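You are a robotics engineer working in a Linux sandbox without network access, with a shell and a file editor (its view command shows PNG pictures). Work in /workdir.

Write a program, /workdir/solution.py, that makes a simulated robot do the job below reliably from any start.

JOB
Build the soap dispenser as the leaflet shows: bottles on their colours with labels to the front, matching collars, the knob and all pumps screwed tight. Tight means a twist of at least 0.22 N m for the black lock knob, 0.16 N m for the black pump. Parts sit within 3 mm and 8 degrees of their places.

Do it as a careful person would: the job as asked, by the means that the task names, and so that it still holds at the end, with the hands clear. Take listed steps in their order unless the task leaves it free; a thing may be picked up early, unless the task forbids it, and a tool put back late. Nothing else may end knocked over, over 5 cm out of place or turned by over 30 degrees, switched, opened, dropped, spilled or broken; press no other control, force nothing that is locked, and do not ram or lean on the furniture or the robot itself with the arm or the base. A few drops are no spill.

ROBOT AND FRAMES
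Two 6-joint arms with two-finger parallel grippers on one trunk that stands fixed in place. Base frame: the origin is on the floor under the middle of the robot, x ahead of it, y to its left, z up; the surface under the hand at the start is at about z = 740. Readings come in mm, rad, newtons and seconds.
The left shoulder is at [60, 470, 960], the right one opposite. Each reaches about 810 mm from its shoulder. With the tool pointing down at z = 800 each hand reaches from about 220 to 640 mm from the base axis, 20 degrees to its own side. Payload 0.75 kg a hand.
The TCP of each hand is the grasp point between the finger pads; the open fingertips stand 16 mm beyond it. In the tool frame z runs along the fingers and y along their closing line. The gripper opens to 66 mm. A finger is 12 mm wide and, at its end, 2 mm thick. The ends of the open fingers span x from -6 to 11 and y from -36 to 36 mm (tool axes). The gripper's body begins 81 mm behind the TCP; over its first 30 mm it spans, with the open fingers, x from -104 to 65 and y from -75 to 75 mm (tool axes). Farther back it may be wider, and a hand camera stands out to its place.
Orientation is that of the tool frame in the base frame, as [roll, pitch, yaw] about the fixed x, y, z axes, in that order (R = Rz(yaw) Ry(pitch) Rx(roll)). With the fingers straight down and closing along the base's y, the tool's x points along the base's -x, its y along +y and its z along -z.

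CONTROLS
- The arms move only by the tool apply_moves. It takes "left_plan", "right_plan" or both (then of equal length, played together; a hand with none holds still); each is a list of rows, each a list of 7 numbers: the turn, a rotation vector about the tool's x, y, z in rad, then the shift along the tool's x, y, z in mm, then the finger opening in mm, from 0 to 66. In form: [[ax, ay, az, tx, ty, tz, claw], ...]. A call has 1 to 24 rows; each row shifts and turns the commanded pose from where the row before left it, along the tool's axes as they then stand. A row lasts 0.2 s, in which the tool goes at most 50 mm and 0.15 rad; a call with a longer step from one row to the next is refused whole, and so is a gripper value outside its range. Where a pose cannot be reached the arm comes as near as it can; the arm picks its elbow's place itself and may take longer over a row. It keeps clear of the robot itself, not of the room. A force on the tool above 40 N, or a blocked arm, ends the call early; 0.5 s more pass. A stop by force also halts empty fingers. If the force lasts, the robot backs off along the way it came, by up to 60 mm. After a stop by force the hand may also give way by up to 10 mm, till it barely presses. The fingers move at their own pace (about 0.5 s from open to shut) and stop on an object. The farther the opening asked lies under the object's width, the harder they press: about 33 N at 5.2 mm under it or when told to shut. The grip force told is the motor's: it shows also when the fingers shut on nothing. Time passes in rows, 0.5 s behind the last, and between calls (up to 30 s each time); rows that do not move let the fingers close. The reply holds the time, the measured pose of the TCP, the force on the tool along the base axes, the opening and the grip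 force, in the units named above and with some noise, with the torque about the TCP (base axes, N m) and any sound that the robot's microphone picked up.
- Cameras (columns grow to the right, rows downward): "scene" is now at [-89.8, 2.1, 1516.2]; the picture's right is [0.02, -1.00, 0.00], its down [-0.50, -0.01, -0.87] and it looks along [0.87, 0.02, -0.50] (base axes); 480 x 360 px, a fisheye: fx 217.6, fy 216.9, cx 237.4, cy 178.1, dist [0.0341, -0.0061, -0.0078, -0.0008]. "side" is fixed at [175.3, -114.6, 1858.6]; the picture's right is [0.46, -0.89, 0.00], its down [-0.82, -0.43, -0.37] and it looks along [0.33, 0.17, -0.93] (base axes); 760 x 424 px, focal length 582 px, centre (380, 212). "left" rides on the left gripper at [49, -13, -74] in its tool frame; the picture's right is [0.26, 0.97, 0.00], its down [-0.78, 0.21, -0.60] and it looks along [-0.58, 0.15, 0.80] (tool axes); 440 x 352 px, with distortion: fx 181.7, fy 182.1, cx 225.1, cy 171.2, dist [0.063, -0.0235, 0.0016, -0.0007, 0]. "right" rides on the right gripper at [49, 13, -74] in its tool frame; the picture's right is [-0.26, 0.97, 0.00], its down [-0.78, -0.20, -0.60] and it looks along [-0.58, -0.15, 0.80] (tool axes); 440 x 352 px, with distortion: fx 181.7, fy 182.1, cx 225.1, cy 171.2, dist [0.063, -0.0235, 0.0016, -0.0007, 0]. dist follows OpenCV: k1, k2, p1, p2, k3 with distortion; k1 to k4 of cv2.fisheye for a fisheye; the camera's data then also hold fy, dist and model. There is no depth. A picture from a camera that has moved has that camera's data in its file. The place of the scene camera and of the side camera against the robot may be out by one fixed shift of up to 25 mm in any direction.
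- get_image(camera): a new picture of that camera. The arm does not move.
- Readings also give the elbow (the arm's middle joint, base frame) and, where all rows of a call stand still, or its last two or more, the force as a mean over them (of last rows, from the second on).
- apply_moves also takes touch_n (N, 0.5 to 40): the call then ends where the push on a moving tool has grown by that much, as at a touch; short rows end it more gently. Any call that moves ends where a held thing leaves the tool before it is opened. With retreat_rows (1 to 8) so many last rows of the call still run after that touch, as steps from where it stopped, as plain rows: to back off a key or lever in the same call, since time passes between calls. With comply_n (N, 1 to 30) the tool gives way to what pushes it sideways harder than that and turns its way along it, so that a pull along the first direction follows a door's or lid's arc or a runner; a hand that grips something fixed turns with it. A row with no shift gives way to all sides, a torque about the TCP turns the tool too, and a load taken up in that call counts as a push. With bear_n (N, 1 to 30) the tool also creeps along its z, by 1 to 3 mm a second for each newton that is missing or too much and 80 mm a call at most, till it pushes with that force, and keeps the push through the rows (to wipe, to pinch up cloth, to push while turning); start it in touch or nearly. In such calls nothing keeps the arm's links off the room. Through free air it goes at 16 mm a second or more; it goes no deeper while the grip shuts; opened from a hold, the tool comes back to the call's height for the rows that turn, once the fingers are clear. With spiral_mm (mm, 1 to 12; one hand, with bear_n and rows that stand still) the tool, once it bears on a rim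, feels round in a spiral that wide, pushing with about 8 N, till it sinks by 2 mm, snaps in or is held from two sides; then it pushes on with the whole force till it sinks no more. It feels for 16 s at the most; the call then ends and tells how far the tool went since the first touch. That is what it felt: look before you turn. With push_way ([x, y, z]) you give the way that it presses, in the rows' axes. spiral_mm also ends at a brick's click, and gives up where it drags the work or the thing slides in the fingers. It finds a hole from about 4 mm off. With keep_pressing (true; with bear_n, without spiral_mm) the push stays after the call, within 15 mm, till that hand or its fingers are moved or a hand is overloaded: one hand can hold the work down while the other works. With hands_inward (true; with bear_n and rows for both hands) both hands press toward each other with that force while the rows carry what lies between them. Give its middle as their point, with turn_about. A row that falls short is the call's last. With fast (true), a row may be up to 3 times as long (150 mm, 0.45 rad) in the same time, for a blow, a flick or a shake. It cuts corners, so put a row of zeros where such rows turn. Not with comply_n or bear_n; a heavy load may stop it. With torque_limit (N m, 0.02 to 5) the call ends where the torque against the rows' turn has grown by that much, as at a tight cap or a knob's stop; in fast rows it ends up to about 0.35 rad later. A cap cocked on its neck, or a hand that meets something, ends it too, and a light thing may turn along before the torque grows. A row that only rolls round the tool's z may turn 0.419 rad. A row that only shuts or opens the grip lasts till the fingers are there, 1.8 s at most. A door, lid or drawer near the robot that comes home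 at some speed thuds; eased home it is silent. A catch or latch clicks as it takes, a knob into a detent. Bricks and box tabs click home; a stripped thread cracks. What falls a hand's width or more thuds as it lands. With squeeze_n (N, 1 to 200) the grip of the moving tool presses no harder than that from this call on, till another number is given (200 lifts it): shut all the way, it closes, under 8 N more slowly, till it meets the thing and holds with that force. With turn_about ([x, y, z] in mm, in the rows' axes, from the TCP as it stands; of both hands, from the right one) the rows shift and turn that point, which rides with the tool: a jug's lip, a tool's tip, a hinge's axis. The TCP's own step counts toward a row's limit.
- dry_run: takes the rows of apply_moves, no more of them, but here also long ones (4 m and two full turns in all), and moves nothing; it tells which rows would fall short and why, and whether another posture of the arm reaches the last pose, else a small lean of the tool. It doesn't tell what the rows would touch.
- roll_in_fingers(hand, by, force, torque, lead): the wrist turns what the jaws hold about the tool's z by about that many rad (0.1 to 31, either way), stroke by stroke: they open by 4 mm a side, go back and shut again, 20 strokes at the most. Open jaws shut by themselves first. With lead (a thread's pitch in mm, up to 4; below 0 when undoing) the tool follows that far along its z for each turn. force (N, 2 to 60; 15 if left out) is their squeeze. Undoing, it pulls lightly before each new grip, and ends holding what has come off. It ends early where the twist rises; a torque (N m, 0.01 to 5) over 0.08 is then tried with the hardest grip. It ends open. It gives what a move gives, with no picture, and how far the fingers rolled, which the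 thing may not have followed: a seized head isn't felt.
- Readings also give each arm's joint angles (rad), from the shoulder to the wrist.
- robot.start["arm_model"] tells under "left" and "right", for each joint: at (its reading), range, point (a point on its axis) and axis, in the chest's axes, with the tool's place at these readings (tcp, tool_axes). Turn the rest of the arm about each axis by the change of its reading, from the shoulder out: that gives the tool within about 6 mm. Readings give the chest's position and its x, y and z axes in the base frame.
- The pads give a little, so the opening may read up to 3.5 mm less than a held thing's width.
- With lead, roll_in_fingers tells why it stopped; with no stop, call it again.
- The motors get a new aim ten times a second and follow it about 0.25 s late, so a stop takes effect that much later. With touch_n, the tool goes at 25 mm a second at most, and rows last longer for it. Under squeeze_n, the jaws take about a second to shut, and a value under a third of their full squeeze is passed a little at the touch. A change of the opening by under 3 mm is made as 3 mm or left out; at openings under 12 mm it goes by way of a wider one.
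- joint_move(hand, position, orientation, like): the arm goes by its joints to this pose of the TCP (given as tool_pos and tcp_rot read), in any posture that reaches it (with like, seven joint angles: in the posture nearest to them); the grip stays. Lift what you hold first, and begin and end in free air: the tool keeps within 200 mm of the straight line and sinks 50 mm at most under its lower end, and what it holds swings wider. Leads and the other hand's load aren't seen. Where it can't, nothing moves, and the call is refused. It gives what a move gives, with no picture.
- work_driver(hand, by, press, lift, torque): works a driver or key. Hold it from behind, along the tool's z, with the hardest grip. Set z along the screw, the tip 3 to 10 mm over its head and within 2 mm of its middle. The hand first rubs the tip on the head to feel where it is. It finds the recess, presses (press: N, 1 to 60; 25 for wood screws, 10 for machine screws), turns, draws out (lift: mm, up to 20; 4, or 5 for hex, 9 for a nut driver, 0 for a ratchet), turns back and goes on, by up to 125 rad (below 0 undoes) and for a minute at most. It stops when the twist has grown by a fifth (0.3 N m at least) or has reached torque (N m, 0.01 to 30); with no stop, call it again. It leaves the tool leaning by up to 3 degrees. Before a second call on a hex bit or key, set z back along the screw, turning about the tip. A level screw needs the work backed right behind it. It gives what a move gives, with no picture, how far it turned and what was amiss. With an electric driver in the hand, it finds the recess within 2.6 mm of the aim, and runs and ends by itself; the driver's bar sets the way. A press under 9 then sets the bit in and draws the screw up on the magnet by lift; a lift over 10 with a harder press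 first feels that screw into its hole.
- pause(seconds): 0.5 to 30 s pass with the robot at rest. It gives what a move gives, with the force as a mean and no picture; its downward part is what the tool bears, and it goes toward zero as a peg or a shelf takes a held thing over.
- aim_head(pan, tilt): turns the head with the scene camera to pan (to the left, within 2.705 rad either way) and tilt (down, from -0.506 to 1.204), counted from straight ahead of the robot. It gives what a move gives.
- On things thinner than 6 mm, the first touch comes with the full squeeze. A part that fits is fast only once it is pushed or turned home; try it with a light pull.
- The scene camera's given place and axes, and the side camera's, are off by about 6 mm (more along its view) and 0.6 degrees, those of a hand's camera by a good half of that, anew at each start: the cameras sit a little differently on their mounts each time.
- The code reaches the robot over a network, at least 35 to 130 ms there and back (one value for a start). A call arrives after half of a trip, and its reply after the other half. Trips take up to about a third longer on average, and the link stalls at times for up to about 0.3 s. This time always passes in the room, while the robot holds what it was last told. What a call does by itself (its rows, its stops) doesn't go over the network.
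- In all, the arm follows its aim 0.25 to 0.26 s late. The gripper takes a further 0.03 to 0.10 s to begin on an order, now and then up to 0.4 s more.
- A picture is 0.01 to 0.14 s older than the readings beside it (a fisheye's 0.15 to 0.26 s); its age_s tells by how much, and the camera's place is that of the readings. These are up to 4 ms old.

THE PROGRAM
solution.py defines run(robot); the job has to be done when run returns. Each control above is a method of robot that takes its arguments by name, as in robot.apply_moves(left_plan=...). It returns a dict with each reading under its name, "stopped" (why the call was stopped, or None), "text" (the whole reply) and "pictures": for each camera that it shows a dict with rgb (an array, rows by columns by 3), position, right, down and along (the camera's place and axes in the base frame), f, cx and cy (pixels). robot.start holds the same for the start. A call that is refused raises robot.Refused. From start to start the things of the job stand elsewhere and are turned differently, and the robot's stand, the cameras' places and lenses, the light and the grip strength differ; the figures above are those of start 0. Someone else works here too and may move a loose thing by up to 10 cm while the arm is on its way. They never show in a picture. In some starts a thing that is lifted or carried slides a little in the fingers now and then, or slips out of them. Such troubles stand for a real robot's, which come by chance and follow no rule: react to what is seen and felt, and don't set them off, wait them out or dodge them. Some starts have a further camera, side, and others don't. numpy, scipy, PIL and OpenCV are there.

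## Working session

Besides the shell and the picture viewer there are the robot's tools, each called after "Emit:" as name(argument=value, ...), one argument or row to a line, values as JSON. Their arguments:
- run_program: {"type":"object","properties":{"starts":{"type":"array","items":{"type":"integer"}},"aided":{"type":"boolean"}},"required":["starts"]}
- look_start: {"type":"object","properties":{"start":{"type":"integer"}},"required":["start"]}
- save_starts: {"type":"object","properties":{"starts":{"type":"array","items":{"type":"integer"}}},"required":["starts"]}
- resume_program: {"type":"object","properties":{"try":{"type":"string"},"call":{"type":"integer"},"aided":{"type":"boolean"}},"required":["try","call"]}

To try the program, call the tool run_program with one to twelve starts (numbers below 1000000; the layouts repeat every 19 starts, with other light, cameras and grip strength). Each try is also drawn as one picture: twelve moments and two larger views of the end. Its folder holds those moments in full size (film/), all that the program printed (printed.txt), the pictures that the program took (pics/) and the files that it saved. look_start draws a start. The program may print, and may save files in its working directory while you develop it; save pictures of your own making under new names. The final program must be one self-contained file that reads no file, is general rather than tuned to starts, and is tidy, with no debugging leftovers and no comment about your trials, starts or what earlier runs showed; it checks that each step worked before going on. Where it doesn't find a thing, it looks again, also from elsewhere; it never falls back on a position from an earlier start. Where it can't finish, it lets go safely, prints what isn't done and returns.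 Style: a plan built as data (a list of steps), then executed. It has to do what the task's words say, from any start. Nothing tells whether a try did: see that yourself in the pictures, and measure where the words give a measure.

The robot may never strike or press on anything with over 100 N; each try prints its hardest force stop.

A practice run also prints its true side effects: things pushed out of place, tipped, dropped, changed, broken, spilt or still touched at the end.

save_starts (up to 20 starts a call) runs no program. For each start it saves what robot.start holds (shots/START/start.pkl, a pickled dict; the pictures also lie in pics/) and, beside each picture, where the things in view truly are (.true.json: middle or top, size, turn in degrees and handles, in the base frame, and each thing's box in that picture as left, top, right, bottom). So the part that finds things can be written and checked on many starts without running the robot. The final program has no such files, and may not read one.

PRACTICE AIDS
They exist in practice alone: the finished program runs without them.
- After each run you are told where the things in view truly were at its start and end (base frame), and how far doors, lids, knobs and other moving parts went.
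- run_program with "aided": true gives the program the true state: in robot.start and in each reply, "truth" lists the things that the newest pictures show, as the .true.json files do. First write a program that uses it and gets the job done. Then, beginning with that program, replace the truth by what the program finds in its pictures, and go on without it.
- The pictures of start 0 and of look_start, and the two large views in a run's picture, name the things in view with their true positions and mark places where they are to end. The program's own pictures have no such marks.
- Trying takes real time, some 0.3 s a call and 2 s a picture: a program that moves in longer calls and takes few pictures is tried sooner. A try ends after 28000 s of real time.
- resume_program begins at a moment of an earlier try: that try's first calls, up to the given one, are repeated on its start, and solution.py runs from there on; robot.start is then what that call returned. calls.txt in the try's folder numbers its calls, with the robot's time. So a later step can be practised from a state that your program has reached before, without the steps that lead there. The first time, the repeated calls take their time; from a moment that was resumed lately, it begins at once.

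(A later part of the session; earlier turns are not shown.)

```bash
cd /workdir && for r in 016 017 019 020 021 022; do echo == $r; grep -v ">> stopped in row . (right hand): the force on the tool changed" runs/${r}_start4/printed.txt | cut -c1-175 | sed 's/  */ /g' | tail -n 34 | head -n 34 | awk 'NR>0' | head -c 4200; done; cat dev/m8.py
```

```text
== 016
 align knob [414.0, -26.0, 882.0] yaw -95.0 tilt 2 z [872.0, 891.0] err [1.9 1.4 0. ] 0.0
 >> stops so far: 1, the hardest at 40 N
 >> stops so far: 1, the hardest at 40 N
 >> stops so far: 1, the hardest at 40 N
 >> stops so far: 1, the hardest at 40 N
 >> stops so far: 1, the hardest at 40 N
 >> stops so far: 1, the hardest at 40 N
 >> stops so far: 1, the hardest at 40 N
 >> stops so far: 1, the hardest at 40 N
 >> stops so far: 1, the hardest at 40 N
 align knob [416.0, -25.0, 875.0] yaw -95.0 tilt 2 z [865.0, 885.0] err [-0.1 0.4 7. ] 0.0
calls 25
 >> stops so far: 1, the hardest at 40 N
down #26 [414.1 -24.4 879.7] F [0.7, 0.2, 10.3] Mz 0.0 w 26.9
knob [416.0, -25.0, 871.0] yaw -95.0 tilt 0 z [862.0, 880.0]
calls 27
 >> stops so far: 1, the hardest at 40 N
turn #28 [413.6 -24.1 879.6] F [-7.8, -9.4, 4.1] Mz 0.05 w 26.9
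knob [416.0, -25.0, 871.0] yaw -112.0 tilt 0 z [862.0, 880.0]
 >> stops so far: 1, the hardest at 40 N
turn #29 [413.5 -23.6 879.8] F [-9.6, -11.4, 4.7] Mz 0.03 w 26.9
knob [416.0, -25.0, 871.0] yaw -129.0 tilt 0 z [862.0, 880.0]
 >> stops so far: 1, the hardest at 40 N
turn #30 [413.5 -23.1 879.6] F [-9.6, -11.7, 4.0] Mz 0.04 w 26.9
knob [416.0, -25.0, 871.0] yaw -146.0 tilt 0 z [861.0, 880.0]
 >> stops so far: 1, the hardest at 40 N
turn #31 [413.7 -22.5 879.1] F [-10.8, -14.3, 4.3] Mz 0.05 w 26.9
knob [416.0, -25.0, 871.0] yaw -162.0 tilt 0 z [861.0, 880.0]
 >> stops so far: 1, the hardest at 40 N
 >> stops so far: 1, the hardest at 40 N
knob [416.0, -25.0, 871.0] yaw -163.0 tilt 0 z [861.0, 880.0]
 >> stops so far: 1, the hardest at 40 N
knob [416.0, -25.0, 871.0] yaw -163.0 tilt 0 z [861.0, 880.0]
calls 35
== 017
0 miss [0. 0.3 1.3] w 26.5 F [-7.8, -11.7, 0.3] M [49. 16. 5.] knob [416.0, -25.0, 870.0] yaw 106.0 tilt 0 z [861.0, 880.0] stand [377.0, -28.0, 804.0] yaw -85.0 tilt 0 z [7
1 miss [-1. -0.5 0.7] w 26.5 F [-4.7, -7.4, 0.1] M [41. 9. 6.] knob [416.0, -25.0, 870.0] yaw 16.0 tilt 0 z [861.0, 879.0] stand [377.0, -28.0, 804.0] yaw -85.0 tilt 0 z [
2 miss [2.9 1.1 0.5] w 26.5 F [-8.9, -12.3, 4.2] M [41. 13. 1.] knob [416.0, -25.0, 870.0] yaw -71.0 tilt 0 z [860.0, 879.0] stand [377.0, -28.0, 804.0] yaw -85.0 tilt 0 z [7
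3 miss [-1.7 -0. 3.4] w 26.5 F [-3.5, -4.2, 1.7] M [54. 2. 6.] knob [416.0, -25.0, 869.0] yaw -162.0 tilt 0 z [860.0, 879.0] stand [377.0, -28.0, 804.0] yaw -85.0 tilt 0 z
4 miss [ 9.8 -12.9 1.4] w 21.8 F [2.0, -1.6, -0.2] M [38. 0. 2.] knob [412.0, -40.0, 869.0] yaw 158.0 tilt 0 z [860.0, 879.0] stand [373.0, -41.0, 804.0] yaw -88.0 tilt 0
5 miss [ 7.7 -2.4 1.5] w 20.7 F [-3.4, -4.7, 2.6] M [33. -4. -1.] knob [412.0, -42.0, 869.0] yaw 67.0 tilt 0 z [860.0, 878.0] stand [373.0, -42.0, 804.0] yaw -89.0 tilt 0 z [
6 miss [ 6.6 -3.1 5.4] w 20.3 F [-8.1, -10.2, 1.2] M [46. -1. 14.] knob [412.0, -47.0, 869.0] yaw -25.0 tilt 0 z [859.0, 878.0] stand [373.0, -46.0, 804.0] yaw -90.0 tilt 0 z
 >> stopped in row 1 (right hand): the held thing left the tool; the commanded pose is now the measured one
7 miss [0.6 1.9 2.9] w 0.0 F [0.8, -1.3, 8.4] M [15. 13. -1.] knob [411.0, -49.0, 868.0] yaw -139.0 tilt 0 z [859.0, 878.0] stand [372.0, -48.0, 804.0] yaw -91.0 tilt 0 z [74 
 >> stopped in row 6 (right hand): the torque grew by the amount asked; the commanded pose is now the measured one
8 miss [ 6.7 -3.2 16.7] w 16.8 F [-2.3, -2.7, -2.2] M [ 12. -23. 6.] knob [415.0, -62.0, 868.0] yaw -162.0 tilt 0 z [859.0, 877.0] stand [376.0, -59.0, 804.0] yaw -95.0 tilt
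knob [415.0, -62.0, 868.0] yaw -162.0 tilt 0 z [859.0, 877.0] stand [376.0, -59.0, 804.0] yaw -95.0 tilt 0 z [740.0, 868.0] lock plate [380.0, -58.0, 852.0] yaw -95.0 tilt 0 z
== 019
(True, 7)
0 w 26.1 F [3.3, 5.4, 7.5] M [1. 8. 5.] knob [416.0, -25.0, 870.0] yaw -74.0 tilt 0 z [860.0, 879.0] stand [377.0, -29.0, 804.0] yaw -85.0 ti [415.2 -22.8 882.4] 15 295.8
1 w 26.1 F [-7.9, -8.6, -1.2] M [ 22. -28. 2.] knob [416.0, -25.0, 869.0] yaw 17.0 tilt 0 z [860.0, 878.0] stand [377.0, -29.0, 804.0] yaw -85.0 ti [415.2 -21.7 882.2] 18 30
2 w 26.1 F [5.9, 7.2, -0.7] M [ 2. 23. 7.] knob [416.0, -26.0, 868.0] yaw 107.0 tilt 0 z [859.0, 877.0] stand [377.0, -29.0, 804.0] yaw -85.0 ti [415.1 -21.6 878.9] 21 311.3
3 w 26.1 F [-1.0, 0.5, -1.0] M [9. 4. 6.] knob [416.0, -26.0, 867.0] yaw -164.0 tilt 0 z [858.0, 876.0] stand [377.0, -29.0, 804.0] yaw -85.0 ti [415.3 -21.1 879.4] 24 319.2
4 w 26.1 F [14.5, 16.5, 0.2] M [-19. 25. 8.] knob [416.0, -26.0, 866.0] yaw -73.0 tilt 0 z [857.0, 875.0] stand [378.0, -29.0, 804.0] yaw -85.0 ti [415.4 -23.7 877.8] 29 32
5 w 26.1 F [6.4, 7.5, 7.7] M [-18. 29. 1.] knob [416.0, -26.0, 865.0] yaw 17.0 tilt 0 z [856.0, 874.0] stand [378.0, -29.0, 804.0] yaw -85.0 ti [415.8 -22.1 878.2] 40 343.3
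6 w 26.1 F [-0.4, 1.9, -0.3] M [-7. 26. 0.] knob [417.0, -26.0, 864.0] yaw 106.0 tilt 0 z [855.0, 873.0] stand [378.0, -29.0, 804.0] yaw -85.0 ti [415.5 -21.3 875.5] 43 350.8
 >> stopped in row 12 (right hand): the torque grew by the amount asked; the commanded pose is now the measured one
7 w 23.0 F [-0.8, 2.7, 4.2] M [ 22. -23. -10.] knob [417.0, -26.0, 863.0] yaw -107.0 tilt 0 z [854.0, 873.0] stand [378.0, -29.0, 804.0] yaw -85.0 ti [407.9 -18.3 876.4] 52 36
tight knob [417.0, -26.0, 863.0] yaw -107.0 tilt 0 z [854.0, 873.0]
calls 65 24.2
 M [-16. 14. 18.] lead [ 15.2 -15.8 16.9 11.4 -3.9 43. ] yaw 6.9 knob [417.0, -26.0, 863.0] yaw -107.0 tilt 0 z 804.0] yaw -86.0 tilt
 M [-18. 9. 6.] lead [13.6 -7.6 1.2 12.9 5.5 27.6] yaw 2.6 knob [417.0, -26.0, 863.0] yaw -107.0 tilt 0 z 804.0] yaw -86.0 tilt
 M [-14. 1. 21.] lead [13.3 -8.6 3.2 13.4 4.1 45.3] yaw 0.2 knob [417.0, -26.0, 863.0] yaw -107.0 tilt 0 z 804.0] yaw -86.0 tilt
 M [-6. 10. 33.] lead [13.2 -6.2 -1.3 13.5 7.9 62.2] yaw -2.2 knob [417.0, -26.0, 863.0] yaw -107.0 tilt 0 z 804.0] yaw -86.0 tilt
 M [20. -5. 47.] lead [12.5 -7.3 0.7 16. 6.6 68.3] yaw -5.3 knob [417.0, -26.0, 863.0] yaw -109.0 tilt 0 z 804.0] yaw -86.0 tilt
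 M [ 3. -2. 51.] lead [14.5 -7.7 1.8 11.2 6.2 80.7] yaw -8.1 knob [417.0, -26.0, 863.0] yaw -111.0 tilt 0 z 804.0] yaw -86.0 tilt
 M [ 6. 10. 52.] lead [12.5 -8.2 3.9 16.1 3.4 78.3] yaw -11.6 knob [416.0, -26.0, 864.0] yaw -113.0 tilt 0 z 804.0] yaw -86.0 tilt
 M [ 22. -16. 40.] lead [ 14.8 -12.8 12.5 13.5 -0.6 65.8] yaw -15.9 knob [416.0, -26.0, 864.0] yaw -113.0 tilt 0 z 804.0] yaw -86.0 tilt
 M [ 29. -28. 35.] lead [ 16. -10.4 7.3 16. 5.8 69.8] yaw -19.1 knob [417.0, -26.0, 863.0] yaw -113.0 tilt 0 z 804.0] yaw -86.0 tilt
 M [19. -8. 29.] lead [ 24. -10.1 6.6 16. 5.1 55.8] yaw -37.6 knob [417.0, -26.0, 863.0] yaw -113.0 tilt 0 z 804.0] yaw -86.0 tilt
 M [11. -9. 10.] lead [29.9 -6. -1.7 17.5 -0.1 37.6] yaw -56.1 knob [417.0, -26.0, 863.0] yaw -113.0 tilt 0 z 804.0] yaw -86.0 tilt
 M [ 1. -12. 20.] lead [ 33.1 -4.5 -4.3 21.6 -19.5 46.9] yaw -72.9 knob [417.0, -26.0, 863.0] yaw -113.0 tilt 0 z 804.0] yaw -85.0 tilt
 >> stopped in row 3 (right hand): the held thing left the tool; the commanded pose is now the measured one
 M [ 3. 4. -1.] lead [0. 0. 0. 0. 0. 0.] yaw -85.0 knob [419.0, -23.0, 863.0] yaw -112.0 tilt 0 z 804.0] yaw -84.0 tilt
 M [ 14. -17. 9.] lead [-0.2 -0.1 -1.7 -1. -4.6 19.6] yaw -101.1 knob [419.0, -23.0, 863.0] yaw -112.0 tilt 0 z 804.0] yaw -84.0 tilt
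== 020
 align orange collar [363.0, 63.0, 883.0] yaw -89.0 tilt 2 z [877.0, 888.0] err [-9. -6. 3.] 0.0
 align orange collar [354.0, 57.0, 885.0] yaw -90.0 tilt 0 z [880.0, 889.0] err [0. 0. 1.] 0.0
down #115 [355.5 53.9 888.5] F [0.4, -2.3, 3.7] Mz 0.0 w 38.6
orange collar [354.0, 56.0, 874.0] yaw -90.0 tilt 1 z [869.0, 878.0]
down #116 [355.1 54. 880.1] F [2.7, -3.3, 3.0] Mz 0.0 w 38.6
orange collar [354.0, 56.0, 865.0] yaw -90.0 tilt 1 z [860.0, 870.0]
down #117 [355.4 53.3 873.6] F [1.8, -3.3, 12.6] Mz -0.05 w 38.6
orange collar [355.0, 55.0, 858.0] yaw -90.0 tilt 0 z [854.0, 863.0]
END orange collar [355.0, 55.0, 859.0] yaw -90.0 tilt 0 z [854.0, 863.0] 120
calls 122
{'name': 'black pump', 'centre': [411.0, -274.0, 823.0], 'size': [33.0, 50.0, 138.0], 'yaw': -100.0, 'tilt': 0, 'foot_top_z': [754.0, 892.0]}
(True, 3)
grip #131 [ 421.2 -274.2 869.1] F [0.9, 0.4, 0.2] Mz -0.03 w 32.0
black pump [409.0, -276.0, 959.0] yaw -100.0 tilt 0 z [890.0, 1028.0]
(True, 3)
black pump [360.0, -119.0, 957.0] yaw -73.0 tilt 0 z [888.0, 1026.0]
(True, 4)
black pump [359.0, -119.0, 858.0] yaw -73.0 tilt 0 z [789.0, 927.0] calls 146
down #147 [ 368.6 -115.1 893.4] F [1.0, 2.9, 1.9] Mz 0.05 w 32.0
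black pump [360.0, -119.0, 849.0] yaw -73.0 tilt 0 z [779.0, 918.0]
down #148 [ 368.4 -114. 888.5] F [-3.4, -4.2, 4.3] Mz 0.03 w 32.0
black pump [360.0, -118.0, 844.0] yaw -73.0 tilt 0 z [775.0, 913.0]
down #149 [ 369.2 -112.6 888.2] F [0.4, 0.0, 15.3] Mz -0.02 w 32.0
black pump [360.0, -117.0, 844.0] yaw -74.0 tilt 0 z [775.0, 913.0]
down #150 [ 369.8 -112.1 886.4] F [-1.2, -2.5, 17.5] Mz -0.01 w 32.0
black pump [360.0, -117.0, 844.0] yaw -74.0 tilt 0 z [775.0, 913.0]
calls 151
 M [-12. 5. 5.] [ 369.8 -112.8 885.4] black pump [360.0, -113.0, 844.0] yaw -96.0 tilt 0 z [774.0, 913.0]
 M [-21. 11. 5.] [ 369.6 -113.1 884.9] black pump [361.0, -110.0, 843.0] yaw -119.0 tilt 0 z [774.0, 912.0]
 M [-1. 0. 2.] [ 369.2 -113.3 883.5] black pump [363.0, -107.0, 843.0] yaw -141.0 tilt 0 z [774.0, 912.0]
 M [ 3. -5. 6.] [ 368.7 -113.4 883. ] black pump [366.0, -105.0, 843.0] yaw -165.0 tilt 0 z [774.0, 912.0]
 M [ 5. -9. 8.] [ 368.3 -113.5 882.8] black pump [370.0, -105.0, 843.0] yaw 173.0 tilt 0 z [774.0, 912.0]
 M [ 2. 10. 3.] [ 367.8 -113.2 882.4] black pump [373.0, -106.0, 843.0] yaw 149.0 tilt 0 z [774.0, 912.0]
calls 157
== 021
black pump [411.0, -348.0, 823.0] yaw -84.0 tilt 0 z [754.0, 892.0]
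 turned 155 M [-23. 48. 3.] [ 365.9 -113.6 889.7] black pump [372.0, -123.0, 842.0] yaw 41.0 tilt 1 z [773.0, 911.0] 12
 turned 395 M [-11. 8. 2.] [ 367.6 -111.6 886.7] black pump [370.0, -106.0, 840.0] yaw 162.0 tilt 0 z [771.0, 909.0] 24
 turned 566 M [4. 4. 1.] [ 366.7 -113.1 883.7] black pump [365.0, -124.0, 839.0] yaw -9.0 tilt 0 z [769.0, 908.0] 33
 >> stopped in row 6 (right hand): the torque grew by the amount asked; the commanded pose is now the measured one
 turned 659 M [-21. 11. -26.] [ 366.8 -113.4 884.4] black pump [358.0, -116.0, 838.0] yaw -85.0 tilt 0 z [769.0, 907.0] 44
 M [-11. -18. 16.] lead [ 0.2 0.9 -1.5 -1. 2.3 61.6] yaw 169.1 black pump [358.0, -116.0, 838.0] yaw -85.0 tilt 0 blue shower [367.0, -115.0, 814.0] yaw -87.0 t
 M [ 2. -11. 49.] lead [ 0.5 -1. 1.2 -1.9 -1.6 100.2] yaw 167.8 black pump [358.0, -116.0, 838.0] yaw -85.0 tilt 0 blue shower [367.0, -115.0, 814.0] yaw -87.0 t
 M [-12. 2. 51.] lead [ 0.4 -0.4 0.2 -3. -0.4 102.5] yaw 164.5 black pump [358.0, -116.0, 838.0] yaw -86.0 tilt 0 blue shower [367.0, -115.0, 814.0] yaw -87.0 t
 M [-6. 13. 36.] lead [-0.4 0.3 0.1 -5.7 -2.4 90.8] yaw 160.4 black pump [358.0, -116.0, 838.0] yaw -86.0 tilt 0 blue shower [367.0, -115.0, 814.0] yaw -87.0 t
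 M [ 6. 8. 38.] lead [-2.6 1.1 -1.9 -4.6 -0.6 89.2] yaw 157.0 black pump [358.0, -116.0, 838.0] yaw -86.0 tilt 0 blue shower [367.0, -115.0, 814.0] yaw -87.0 t
 M [-11. 6. 20.] lead [-5.5 0.4 -0.8 -3.8 -2.1 64. ] yaw 152.3 black pump [358.0, -116.0, 838.0] yaw -86.0 tilt 0 blue shower [367.0, -115.0, 814.0] yaw -87.0 t
 M [-7. 2. 22.] lead [-6.4 1.2 -2.5 -5.3 0.5 67.7] yaw 149.1 black pump [358.0, -116.0, 838.0] yaw -86.0 tilt 0 blue shower [367.0, -115.0, 814.0] yaw -87.0 t
 M [46. 7. 56.] lead [ -7.3 0.9 -2. -4.6 0. 107.6] yaw 148.0 black pump [358.0, -116.0, 838.0] yaw -86.0 tilt 0 blue shower [367.0, -115.0, 814.0] yaw -87.0 t
black pump [358.0, -116.0, 838.0] yaw -86.0 tilt 0 z [769.0, 907.0]
(True, 1)
(False, 8)
(True, 5)
black pump [367.0, -39.0, 859.0] yaw 19.0 tilt 0 z [790.0, 928.0] calls 80
down #81 [363.7 -28.9 895.3] F [1.3, 0.9, 10.1] Mz 0.05 w 32.0
black pump [367.0, -37.0, 852.0] yaw 20.0 tilt 0 z [783.0, 921.0]
down #82 [363.6 -27.9 894.6] F [2.3, 2.4, 14.3] Mz 0.04 w 32.0
black pump [366.0, -37.0, 852.0] yaw 20.0 tilt 1 z [782.0, 921.0]
down #83 [363.8 -26.8 891.9] F [-1.1, -0.5, 17.7] Mz 0.03 w 32.4
black pump [366.0, -37.0, 852.0] yaw 20.0 tilt 3 z [782.0, 922.0]
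let go black pump [364.0, -38.0, 844.0] yaw 21.0 tilt 0 z [775.0, 913.0]
let go black pump [364.0, -38.0, 844.0] yaw 21.0 tilt 0 z [775.0, 913.0]
 turned 206 M [15. -4. 6.] [358.1 -28. 889.3] black pump [360.0, -24.0, 843.0] yaw 176.0 tilt 0 z [773.0, 912.0] 93
 turned 394 M [ 1. -8. 5.] [358.4 -30. 886.9] black pump [357.0, -41.0, 841.0] yaw -13.0 tilt 0 z [772.0, 910.0] 107
 turned 566 M [ 9. -4. -1.] [359.3 -29.7 884.9] black pump [361.0, -23.0, 839.0] yaw 175.0 tilt 0 z [770.0, 908.0] 117
 >> stopped in row 11 (right hand): the torque grew by the amount asked; the commanded pose is now the measured one
 turned 750 M [ 14. -2. -25.] [358.7 -28.2 882.5] black pump [361.0, -40.0, 838.0] yaw 10.0 tilt 0 z [769.0, 907.0] 127
black pump [361.0, -40.0, 838.0] yaw 10.0 tilt 0 z [769.0, 907.0]
== 022
def screw(k,a,D,limit=0.22):
    total=0
    for i in range(7):
        t=k.T('black pump',D); z=t['foot_top_z'][1]-44; sp=np.radians(t['yaw']-90); b=bearing(a,D)
        psi=b+2.7-((b+2.7-sp)%np.pi); g=frame(pointing(psi),[D[0],D[1],z+21])
        jgo(a,lifted(g,48)); a.go(lifted(g,10)); to(a,g,within=1.2); a.grip(0); n=int((2.8-a.joints()[5])/0.3); q=a.joints()[5]
        ok=a.send([[0,0,0.3,0,0,0.13,0]]*n,torque_limit=limit); total+=a.joints()[5]-q
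        print('  turned',round(np.degrees(total)),'M',np.array(a.reading('moment'))*100,a.pose()[:3,3],k.tell('black pump',D),k.n)
        if not ok: return
        release(a,50); a.go(lifted(a.pose(),48))
def run(robot):
    k,L,R=setup(robot); a=R; a.claw=0
    try:
        k.pic('scene'); k.pic('side')
        release(a,50); a.go(lifted(a.pose(),48)); D=k.F('blue shower')[:3,3]+[0,0,127]; print(k.tell('black pump',D)); k.pic('right')
        screw(k,a,D)
        for i in range(8):
            a.send([[0,0,0.03,0,0,0,0]]*2); print('  M',np.array(a.reading('moment'))*100,'lead',a.lead()*1e3,'yaw',round(np.degrees(heading(a.pose())),1),k.tell('black pump',D)[:50],k.tell('blue shower')[:46])
        release(a,50); a.go(lifted(a.pose(),60)); print(k.tell('black pump',D)); k.pic('right')
        near=np.array([411,-348.]); t=k.T('black pump',near)
        C=np.array([411,-348,848.])+rz(np.radians(t['yaw']))@[0,8.5,0]; g=frame(pointing(np.radians(t['yaw']+90),0.0),C+UP*20); jgo(a,lifted(g,70)); print(to(a,g)); a.grip(0); a.go(lifted(g,150),15)
        D=k.F('green cond')[:3,3]+[0,0,127]; g=frame(pointing(1.9),D+UP*(94+20+12)); jgo(a,shifted(g,[-70,-70,20])); a.go(g); print(to(a,g)); k.pic('right','over')
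        g=shifted(g,[2.5,0,-100]); print(to(a,g));  k.pic('right','near'); print(k.tell('black pump',D),'calls',k.n)
        for dz in(-8,-14,-20):
            a.go(lifted(g,dz),3,free=False); st(a,'down'); print(k.tell('black pump',D))
        release(a,50); print('let go',k.tell('black pump',D)); a.go(lifted(a.pose(),48)); print('let go',k.tell('black pump',D)); k.pic('right')
        screw(k,a,D); release(a,50); a.go(lifted(a.pose(),60)); print(k.tell('black pump',D)); k.pic('right')
    finally: k.save()
```

```bash
cd /workdir && wc -l src/*.py && cat src/00* src/10_math.py src/20_motion.py 2>/dev/null
```

```text
  159 src/10_math.py
  169 src/20_motion.py
  184 src/30_shapes.py
  105 src/40_belief.py
  295 src/50_vision.py
  148 src/55_search.py
  172 src/60_planning.py
  132 src/70_cell.py
 1364 total
import copy
from collections import namedtuple

import cv2
import numpy as np
from scipy.spatial.transform import Rotation

# ---------------------------------------------------------------- geometry

UP = np.array([0.0, 0.0, 1.0])
SIDE = {"left": -1, "right": 1}
UPPER_ARM, FOREARM, HAND = np.array([60.0, 0.0, 300.0]), 300.0, 199.7
JOINT_LOW = np.array([-2.9, -1.7, 0.33, -2.3, 0.22, -2.92])
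JOINT_HIGH = np.array([2.9, 1.16, 2.90, 2.3, 2.10, 2.92])


class Trouble(Exception):
    """A step did not come off as planned."""


def rx(a):
    c, s = np.cos(a), np.sin(a)
    return np.array([[1.0, 0, 0], [0, c, -s], [0, s, c]])


def ry(a):
    c, s = np.cos(a), np.sin(a)
    return np.array([[c, 0, s], [0, 1.0, 0], [-s, 0, c]])


def rz(a):
    c, s = np.cos(a), np.sin(a)
    return np.array([[c, -s, 0], [s, c, 0], [0, 0, 1.0]])


def turned(vector):
    return cv2.Rodrigues(np.asarray(vector, float))[0]


def turn_of(R):
    return Rotation.from_matrix(R).as_rotvec()


def wrap(a):
    return (a + np.pi) % (2 * np.pi) - np.pi


def norm(v):
    return np.linalg.norm(v, axis=-1)


def unit(v):
    v = np.asarray(v, float)
    return v / (norm(v)[..., None] + 1e-12)


def frame(R=None, p=(0, 0, 0)):
    T = np.eye(4)
    if R is not None:
        T[:3, :3] = R
    T[:3, 3] = p
    return T


def inverse(T):
    return frame(T[:3, :3].T, -T[:3, :3].T @ T[:3, 3])


def apply(T, points):
    return np.asarray(points, float) @ T[:3, :3].T + T[:3, 3]


def apply_each(poses, points):
    return points @ np.swapaxes(poses[..., :3, :3], -1, -2) + poses[..., None, :3, 3]


def shifted(T, by):
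    T = T.copy()
    T[..., :3, 3] += by
    return T


def lifted(T, by):
    return shifted(T, UP * by)


def backed(T, by):
    """A tool pose drawn back along the fingers."""
    return shifted(T, -by * T[..., :3, 2])


def spun(T, centre, angle):
    """A pose turned about the upright axis through centre."""
    return frame(rz(angle), centre - rz(angle) @ centre) @ T


def apart(A, B):
    """The distance and the angle between two poses."""
    return norm(A[:3, 3] - B[:3, 3]), norm(turn_of(A[:3, :3].T @ B[:3, :3]))


def nudge(v):
    """The frame of a small turn v[:3] and shift v[3:]."""
    return frame(turned(v[:3]), v[3:])


def between(A, B, share):
    R = A[:3, :3] @ turned(share * turn_of(A[:3, :3].T @ B[:3, :3]))
    return frame(R, A[:3, 3] + share * (B[:3, 3] - A[:3, 3]))


def heading(T):
    return np.arctan2(T[1, 0], T[0, 0])


def pointing(yaw, lean=0.0):
    """Tool axes: the fingers point down, leaning toward the direction yaw, where the camera looks."""
    return rz(yaw) @ ry(np.pi - lean)


def shoulder(side):
    return np.array([60.0, -470.0 * SIDE[side], 960.0])


def arm_frames(side, q):
    """The elbow, the tool's frame, and the axis of each joint with a point on it."""
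    s, base = SIDE[side], shoulder(side)
    R1 = rz(s * q[0])
    R2 = R1 @ ry(q[1])
    elbow = base + R2 @ UPPER_ARM
    R3 = R2 @ ry(q[2])
    wrist = elbow + FOREARM * R3[:, 2]
    R4 = R3 @ rz(s * q[3])
    R6 = R4 @ ry(q[4]) @ rz(s * q[5])
    axes = np.array([s * UP, R1[:, 1], R1[:, 1], s * R3[:, 2], R4[:, 1], s * R6[:, 2]])
    return frame(R6, wrist + HAND * R6[:, 2]), axes, np.array([base, base, elbow, wrist, wrist, wrist])


def forward(side, q):
    return arm_frames(side, q)[0]


def joints_for(side, T):
    """Joint angles of tool poses, elbow up; a pose too far off gives a straight elbow."""
    s = SIDE[side]
    w = T[..., :3, 3] - HAND * T[..., :3, 2] - shoulder(side)
    bearing, radius = np.arctan2(w[..., 1], w[..., 0]), norm(w[..., :2])
    upper, crank = norm(UPPER_ARM), np.arctan2(UPPER_ARM[0], UPPER_ARM[2])
    bend = np.arccos(np.clip((norm(w) ** 2 - upper ** 2 - FOREARM ** 2) / (2 * upper * FOREARM), -1, 1))
    lift = np.arctan2(radius, w[..., 2]) - np.arctan2(FOREARM * np.sin(bend), upper + FOREARM * np.cos(bend))
    out = np.stack([np.cos(bearing), np.sin(bearing), 0 * bearing], -1)
    cos, sin = np.cos(lift + bend)[..., None], np.sin(lift + bend)[..., None]
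    M = np.stack([cos * out - sin * UP, out @ rz(-np.pi / 2), sin * out + cos * UP], -2) @ T[..., :3, :3]
    return np.stack([s * bearing, lift - crank, bend + crank, s * np.arctan2(M[..., 1, 2], M[..., 0, 2]),
                     np.arccos(np.clip(M[..., 2, 2], -1, 1)), s * np.arctan2(M[..., 2, 1], -M[..., 2, 0])], -1)


def within_limits(q):
    return bool(np.all(q > JOINT_LOW) and np.all(q < JOINT_HIGH))
# ---------------------------------------------------------------- motion

FRICTION = np.array([3.0, 12.0, 8.0, 3.0, 3.0, 2.5]) * 1e-3
DEAD_BAND = np.array([0.7, 0.9, 1.1, 2.0, 1.6, 2.0]) * 1e-3
OPEN = 66.0


class Link:
    """The robot's controls, keeping the newest readings."""

    def __init__(self, robot):
        self.robot, self.readings = robot, robot.start

    def call(self, control, **arguments):
        reply = getattr(self.robot, control)(**arguments)
        if "left_tool_pos" in reply:
            self.readings = reply
        return reply


class Arm:
    """One arm. Poses are true ones: the readings, corrected by the joint offsets that the pictures give."""

    def __init__(self, link, side, belief):
        self.link, self.side = link, side
        self.hand, self.camera = Calibration(belief, side, self.read_joints), Camera(belief)
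        self.camera.mount(link.readings["pictures"][side], HAND_CAMERA_DOUBT, self.hand)
        self.command, self.claw, self.parked = self.read_pose(), OPEN, False
        self.slide = np.array([-FRICTION, FRICTION])

    def offsets(self):
        return self.hand.offsets()

    def reading(self, name):
        return self.link.readings[f"{self.side}_{name}"]

    def read_pose(self):
        return frame(Rotation.from_euler("xyz", self.reading("tcp_rot")).as_matrix(), self.reading("tool_pos"))

    def read_joints(self):
        return joints_for(self.side, self.read_pose())

    def joints(self):
        return self.read_joints() + self.offsets()

    def pose(self):
        return forward(self.side, self.joints())

    def width(self):
        return self.reading("grip_width")

    def lead(self):
        """How far the command of each joint is ahead of the joint."""
        return joints_for(self.side, self.command) - self.read_joints()

    def commands_for(self, path, pressed=False):
        """Commanded poses that take the joints along path, each led by its friction in the way it goes."""
        anchor, lead, commands = self.joints(), self.lead(), []
        if pressed:
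            lead = np.clip(lead, *self.slide)
        for q in path:
            going = np.abs(q - anchor) > DEAD_BAND
            lead = np.where(going, np.where(q > anchor, self.slide[1], self.slide[0]), lead)
            anchor = np.where(going, q, anchor)
            aim = anchor + lead - self.offsets()
            aim[2] = max(aim[2], 0.27)
            commands.append(forward(self.side, aim))
        return commands

    def rows_for(self, commands):
        rows, last = [], self.command
        for goal in commands:
            step = inverse(last) @ goal
            turn = turn_of(step[:3, :3])
            if norm(step[:3, 3]) < 1e-3 and norm(turn[:2]) < 1e-5:
                count = int(abs(turn[2]) / 0.41) + 1
                rows += [[0.0, 0.0, float(turn[2]) / count, 0.0, 0.0, 0.0, self.claw]] * count
            else:
                count = int(max(norm(step[:3, 3]) / 48, norm(turn) / 0.145)) + 1
                poses = [between(last, goal, k / count) for k in range(count + 1)]
                steps = [inverse(a) @ b for a, b in zip(poses, poses[1:])]
                rows += [[*turn_of(step[:3, :3]).tolist(), *step[:3, 3].tolist(), self.claw] for step in steps]
            last = goal
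        return rows

    def account(self, rows, reply, guided=False):
        """Keeps track of the commanded pose after a call."""
        if reply["stopped"] or guided or "out of reach" in reply["text"]:
            self.command = self.read_pose()
            return False
        for row in rows:
            self.command = self.command @ nudge(np.array(row[:6]))
        return True

    def send(self, rows, **options):
        """Runs rows; tells whether all of them ran."""
        guided = "bear_n" in options or "comply_n" in options
        for k in range(0, len(rows), 24):
            reply = self.link.call("apply_moves", **{f"{self.side}_plan": rows[k:k + 24]}, **options)
            if not self.account(rows[k:k + 24], reply, guided):
                return False
        return True

    def learn_friction(self, before):
        """After a move in free air: notes the lead at which each joint slid, or did not yet."""
        moved, lead = self.read_joints() - before, self.lead()
        for j in range(6):
            low, high = self.slide[:, j]
            if abs(moved[j]) > 0.06:
                change = 0.6 * (lead[j] - (high if moved[j] > 0 else low))
                low, high = low + change, high + change
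            elif moved[j] > 2 * DEAD_BAND[j]:
                low, high = low + 0.4 * (lead[j] - high), lead[j]
            elif moved[j] < -2 * DEAD_BAND[j]:
                low, high = lead[j], high + 0.4 * (lead[j] - low)
            low, high = min(low, lead[j]), max(high, lead[j])
            spare = (high - low) - np.clip(high - low, 0.6 * FRICTION[j], 4 * FRICTION[j])
            if lead[j] > (low + high) / 2:
                low += spare
            else:
                high -= spare
            self.slide[:, j] = low, high

    def follow(self, path, free=True, **options):
        before = self.read_joints()
        done = self.send(self.rows_for(self.commands_for(path, pressed=not free)), **options)
        if done and free:
            self.learn_friction(before)
        return done

    def line(self, goal, speed=30.0, start=None):
        """Joint path of a straight move, eased at both ends; speed in mm a row."""
        start = self.pose() if start is None else start
        step = inverse(start) @ goal
        size = max(norm(step[:3, 3]) / speed, norm(turn_of(step[:3, :3])) / min(0.11, speed / 200))
        count = int(np.ceil(1.3 * size)) + (size > 0.25)
        shares = np.arange(1, max(count, 1) + 1) / max(count, 1)
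        shares = 0.4 * shares + 0.3 * (1 - np.cos(np.pi * shares))
        return [joints_for(self.side, between(start, goal, share)) for share in shares]

    def go(self, goal, speed=30.0, free=True, **options):
        return self.follow(self.line(goal, speed), free, **options)

    def miss(self, goal, point=(0, 0, 0)):
        """Distance of a point of the tool, and angle of the tool, from a goal."""
        pose = self.pose()
        return apply(goal, point) - apply(pose, point), norm(turn_of(pose[:3, :3].T @ goal[:3, :3]))

    def settle(self, goal, within=0.8, angle=0.008, point=(0, 0, 0), tries=8):
        """Small corrections in free air until a point of the tool is at its goal."""
        for _ in range(tries):
            off, turn = self.miss(goal, point)
            if norm(off * [1, 1, 0.5]) < within and turn < angle:
                return True
            if not self.go(goal, 12.0):
                return False
        return False

    def grip(self, opening, **options):
        self.claw = float(opening)
        self.send([[0, 0, 0, 0, 0, 0, self.claw]], **options)
        return self.width()

    def refuses(self, path):
        """Whether the robot would stop short anywhere along a joint path."""
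        poses = [self.command] + [forward(self.side, q - self.offsets()) for q in path]
        steps = [inverse(a) @ b for a, b in zip(poses, poses[1:])]
        rows = [[*turn_of(step[:3, :3]).tolist(), *step[:3, 3].tolist(), self.claw] for step in steps]
        return "short" in self.link.call("dry_run", **{f"{self.side}_plan": rows})["text"]
```

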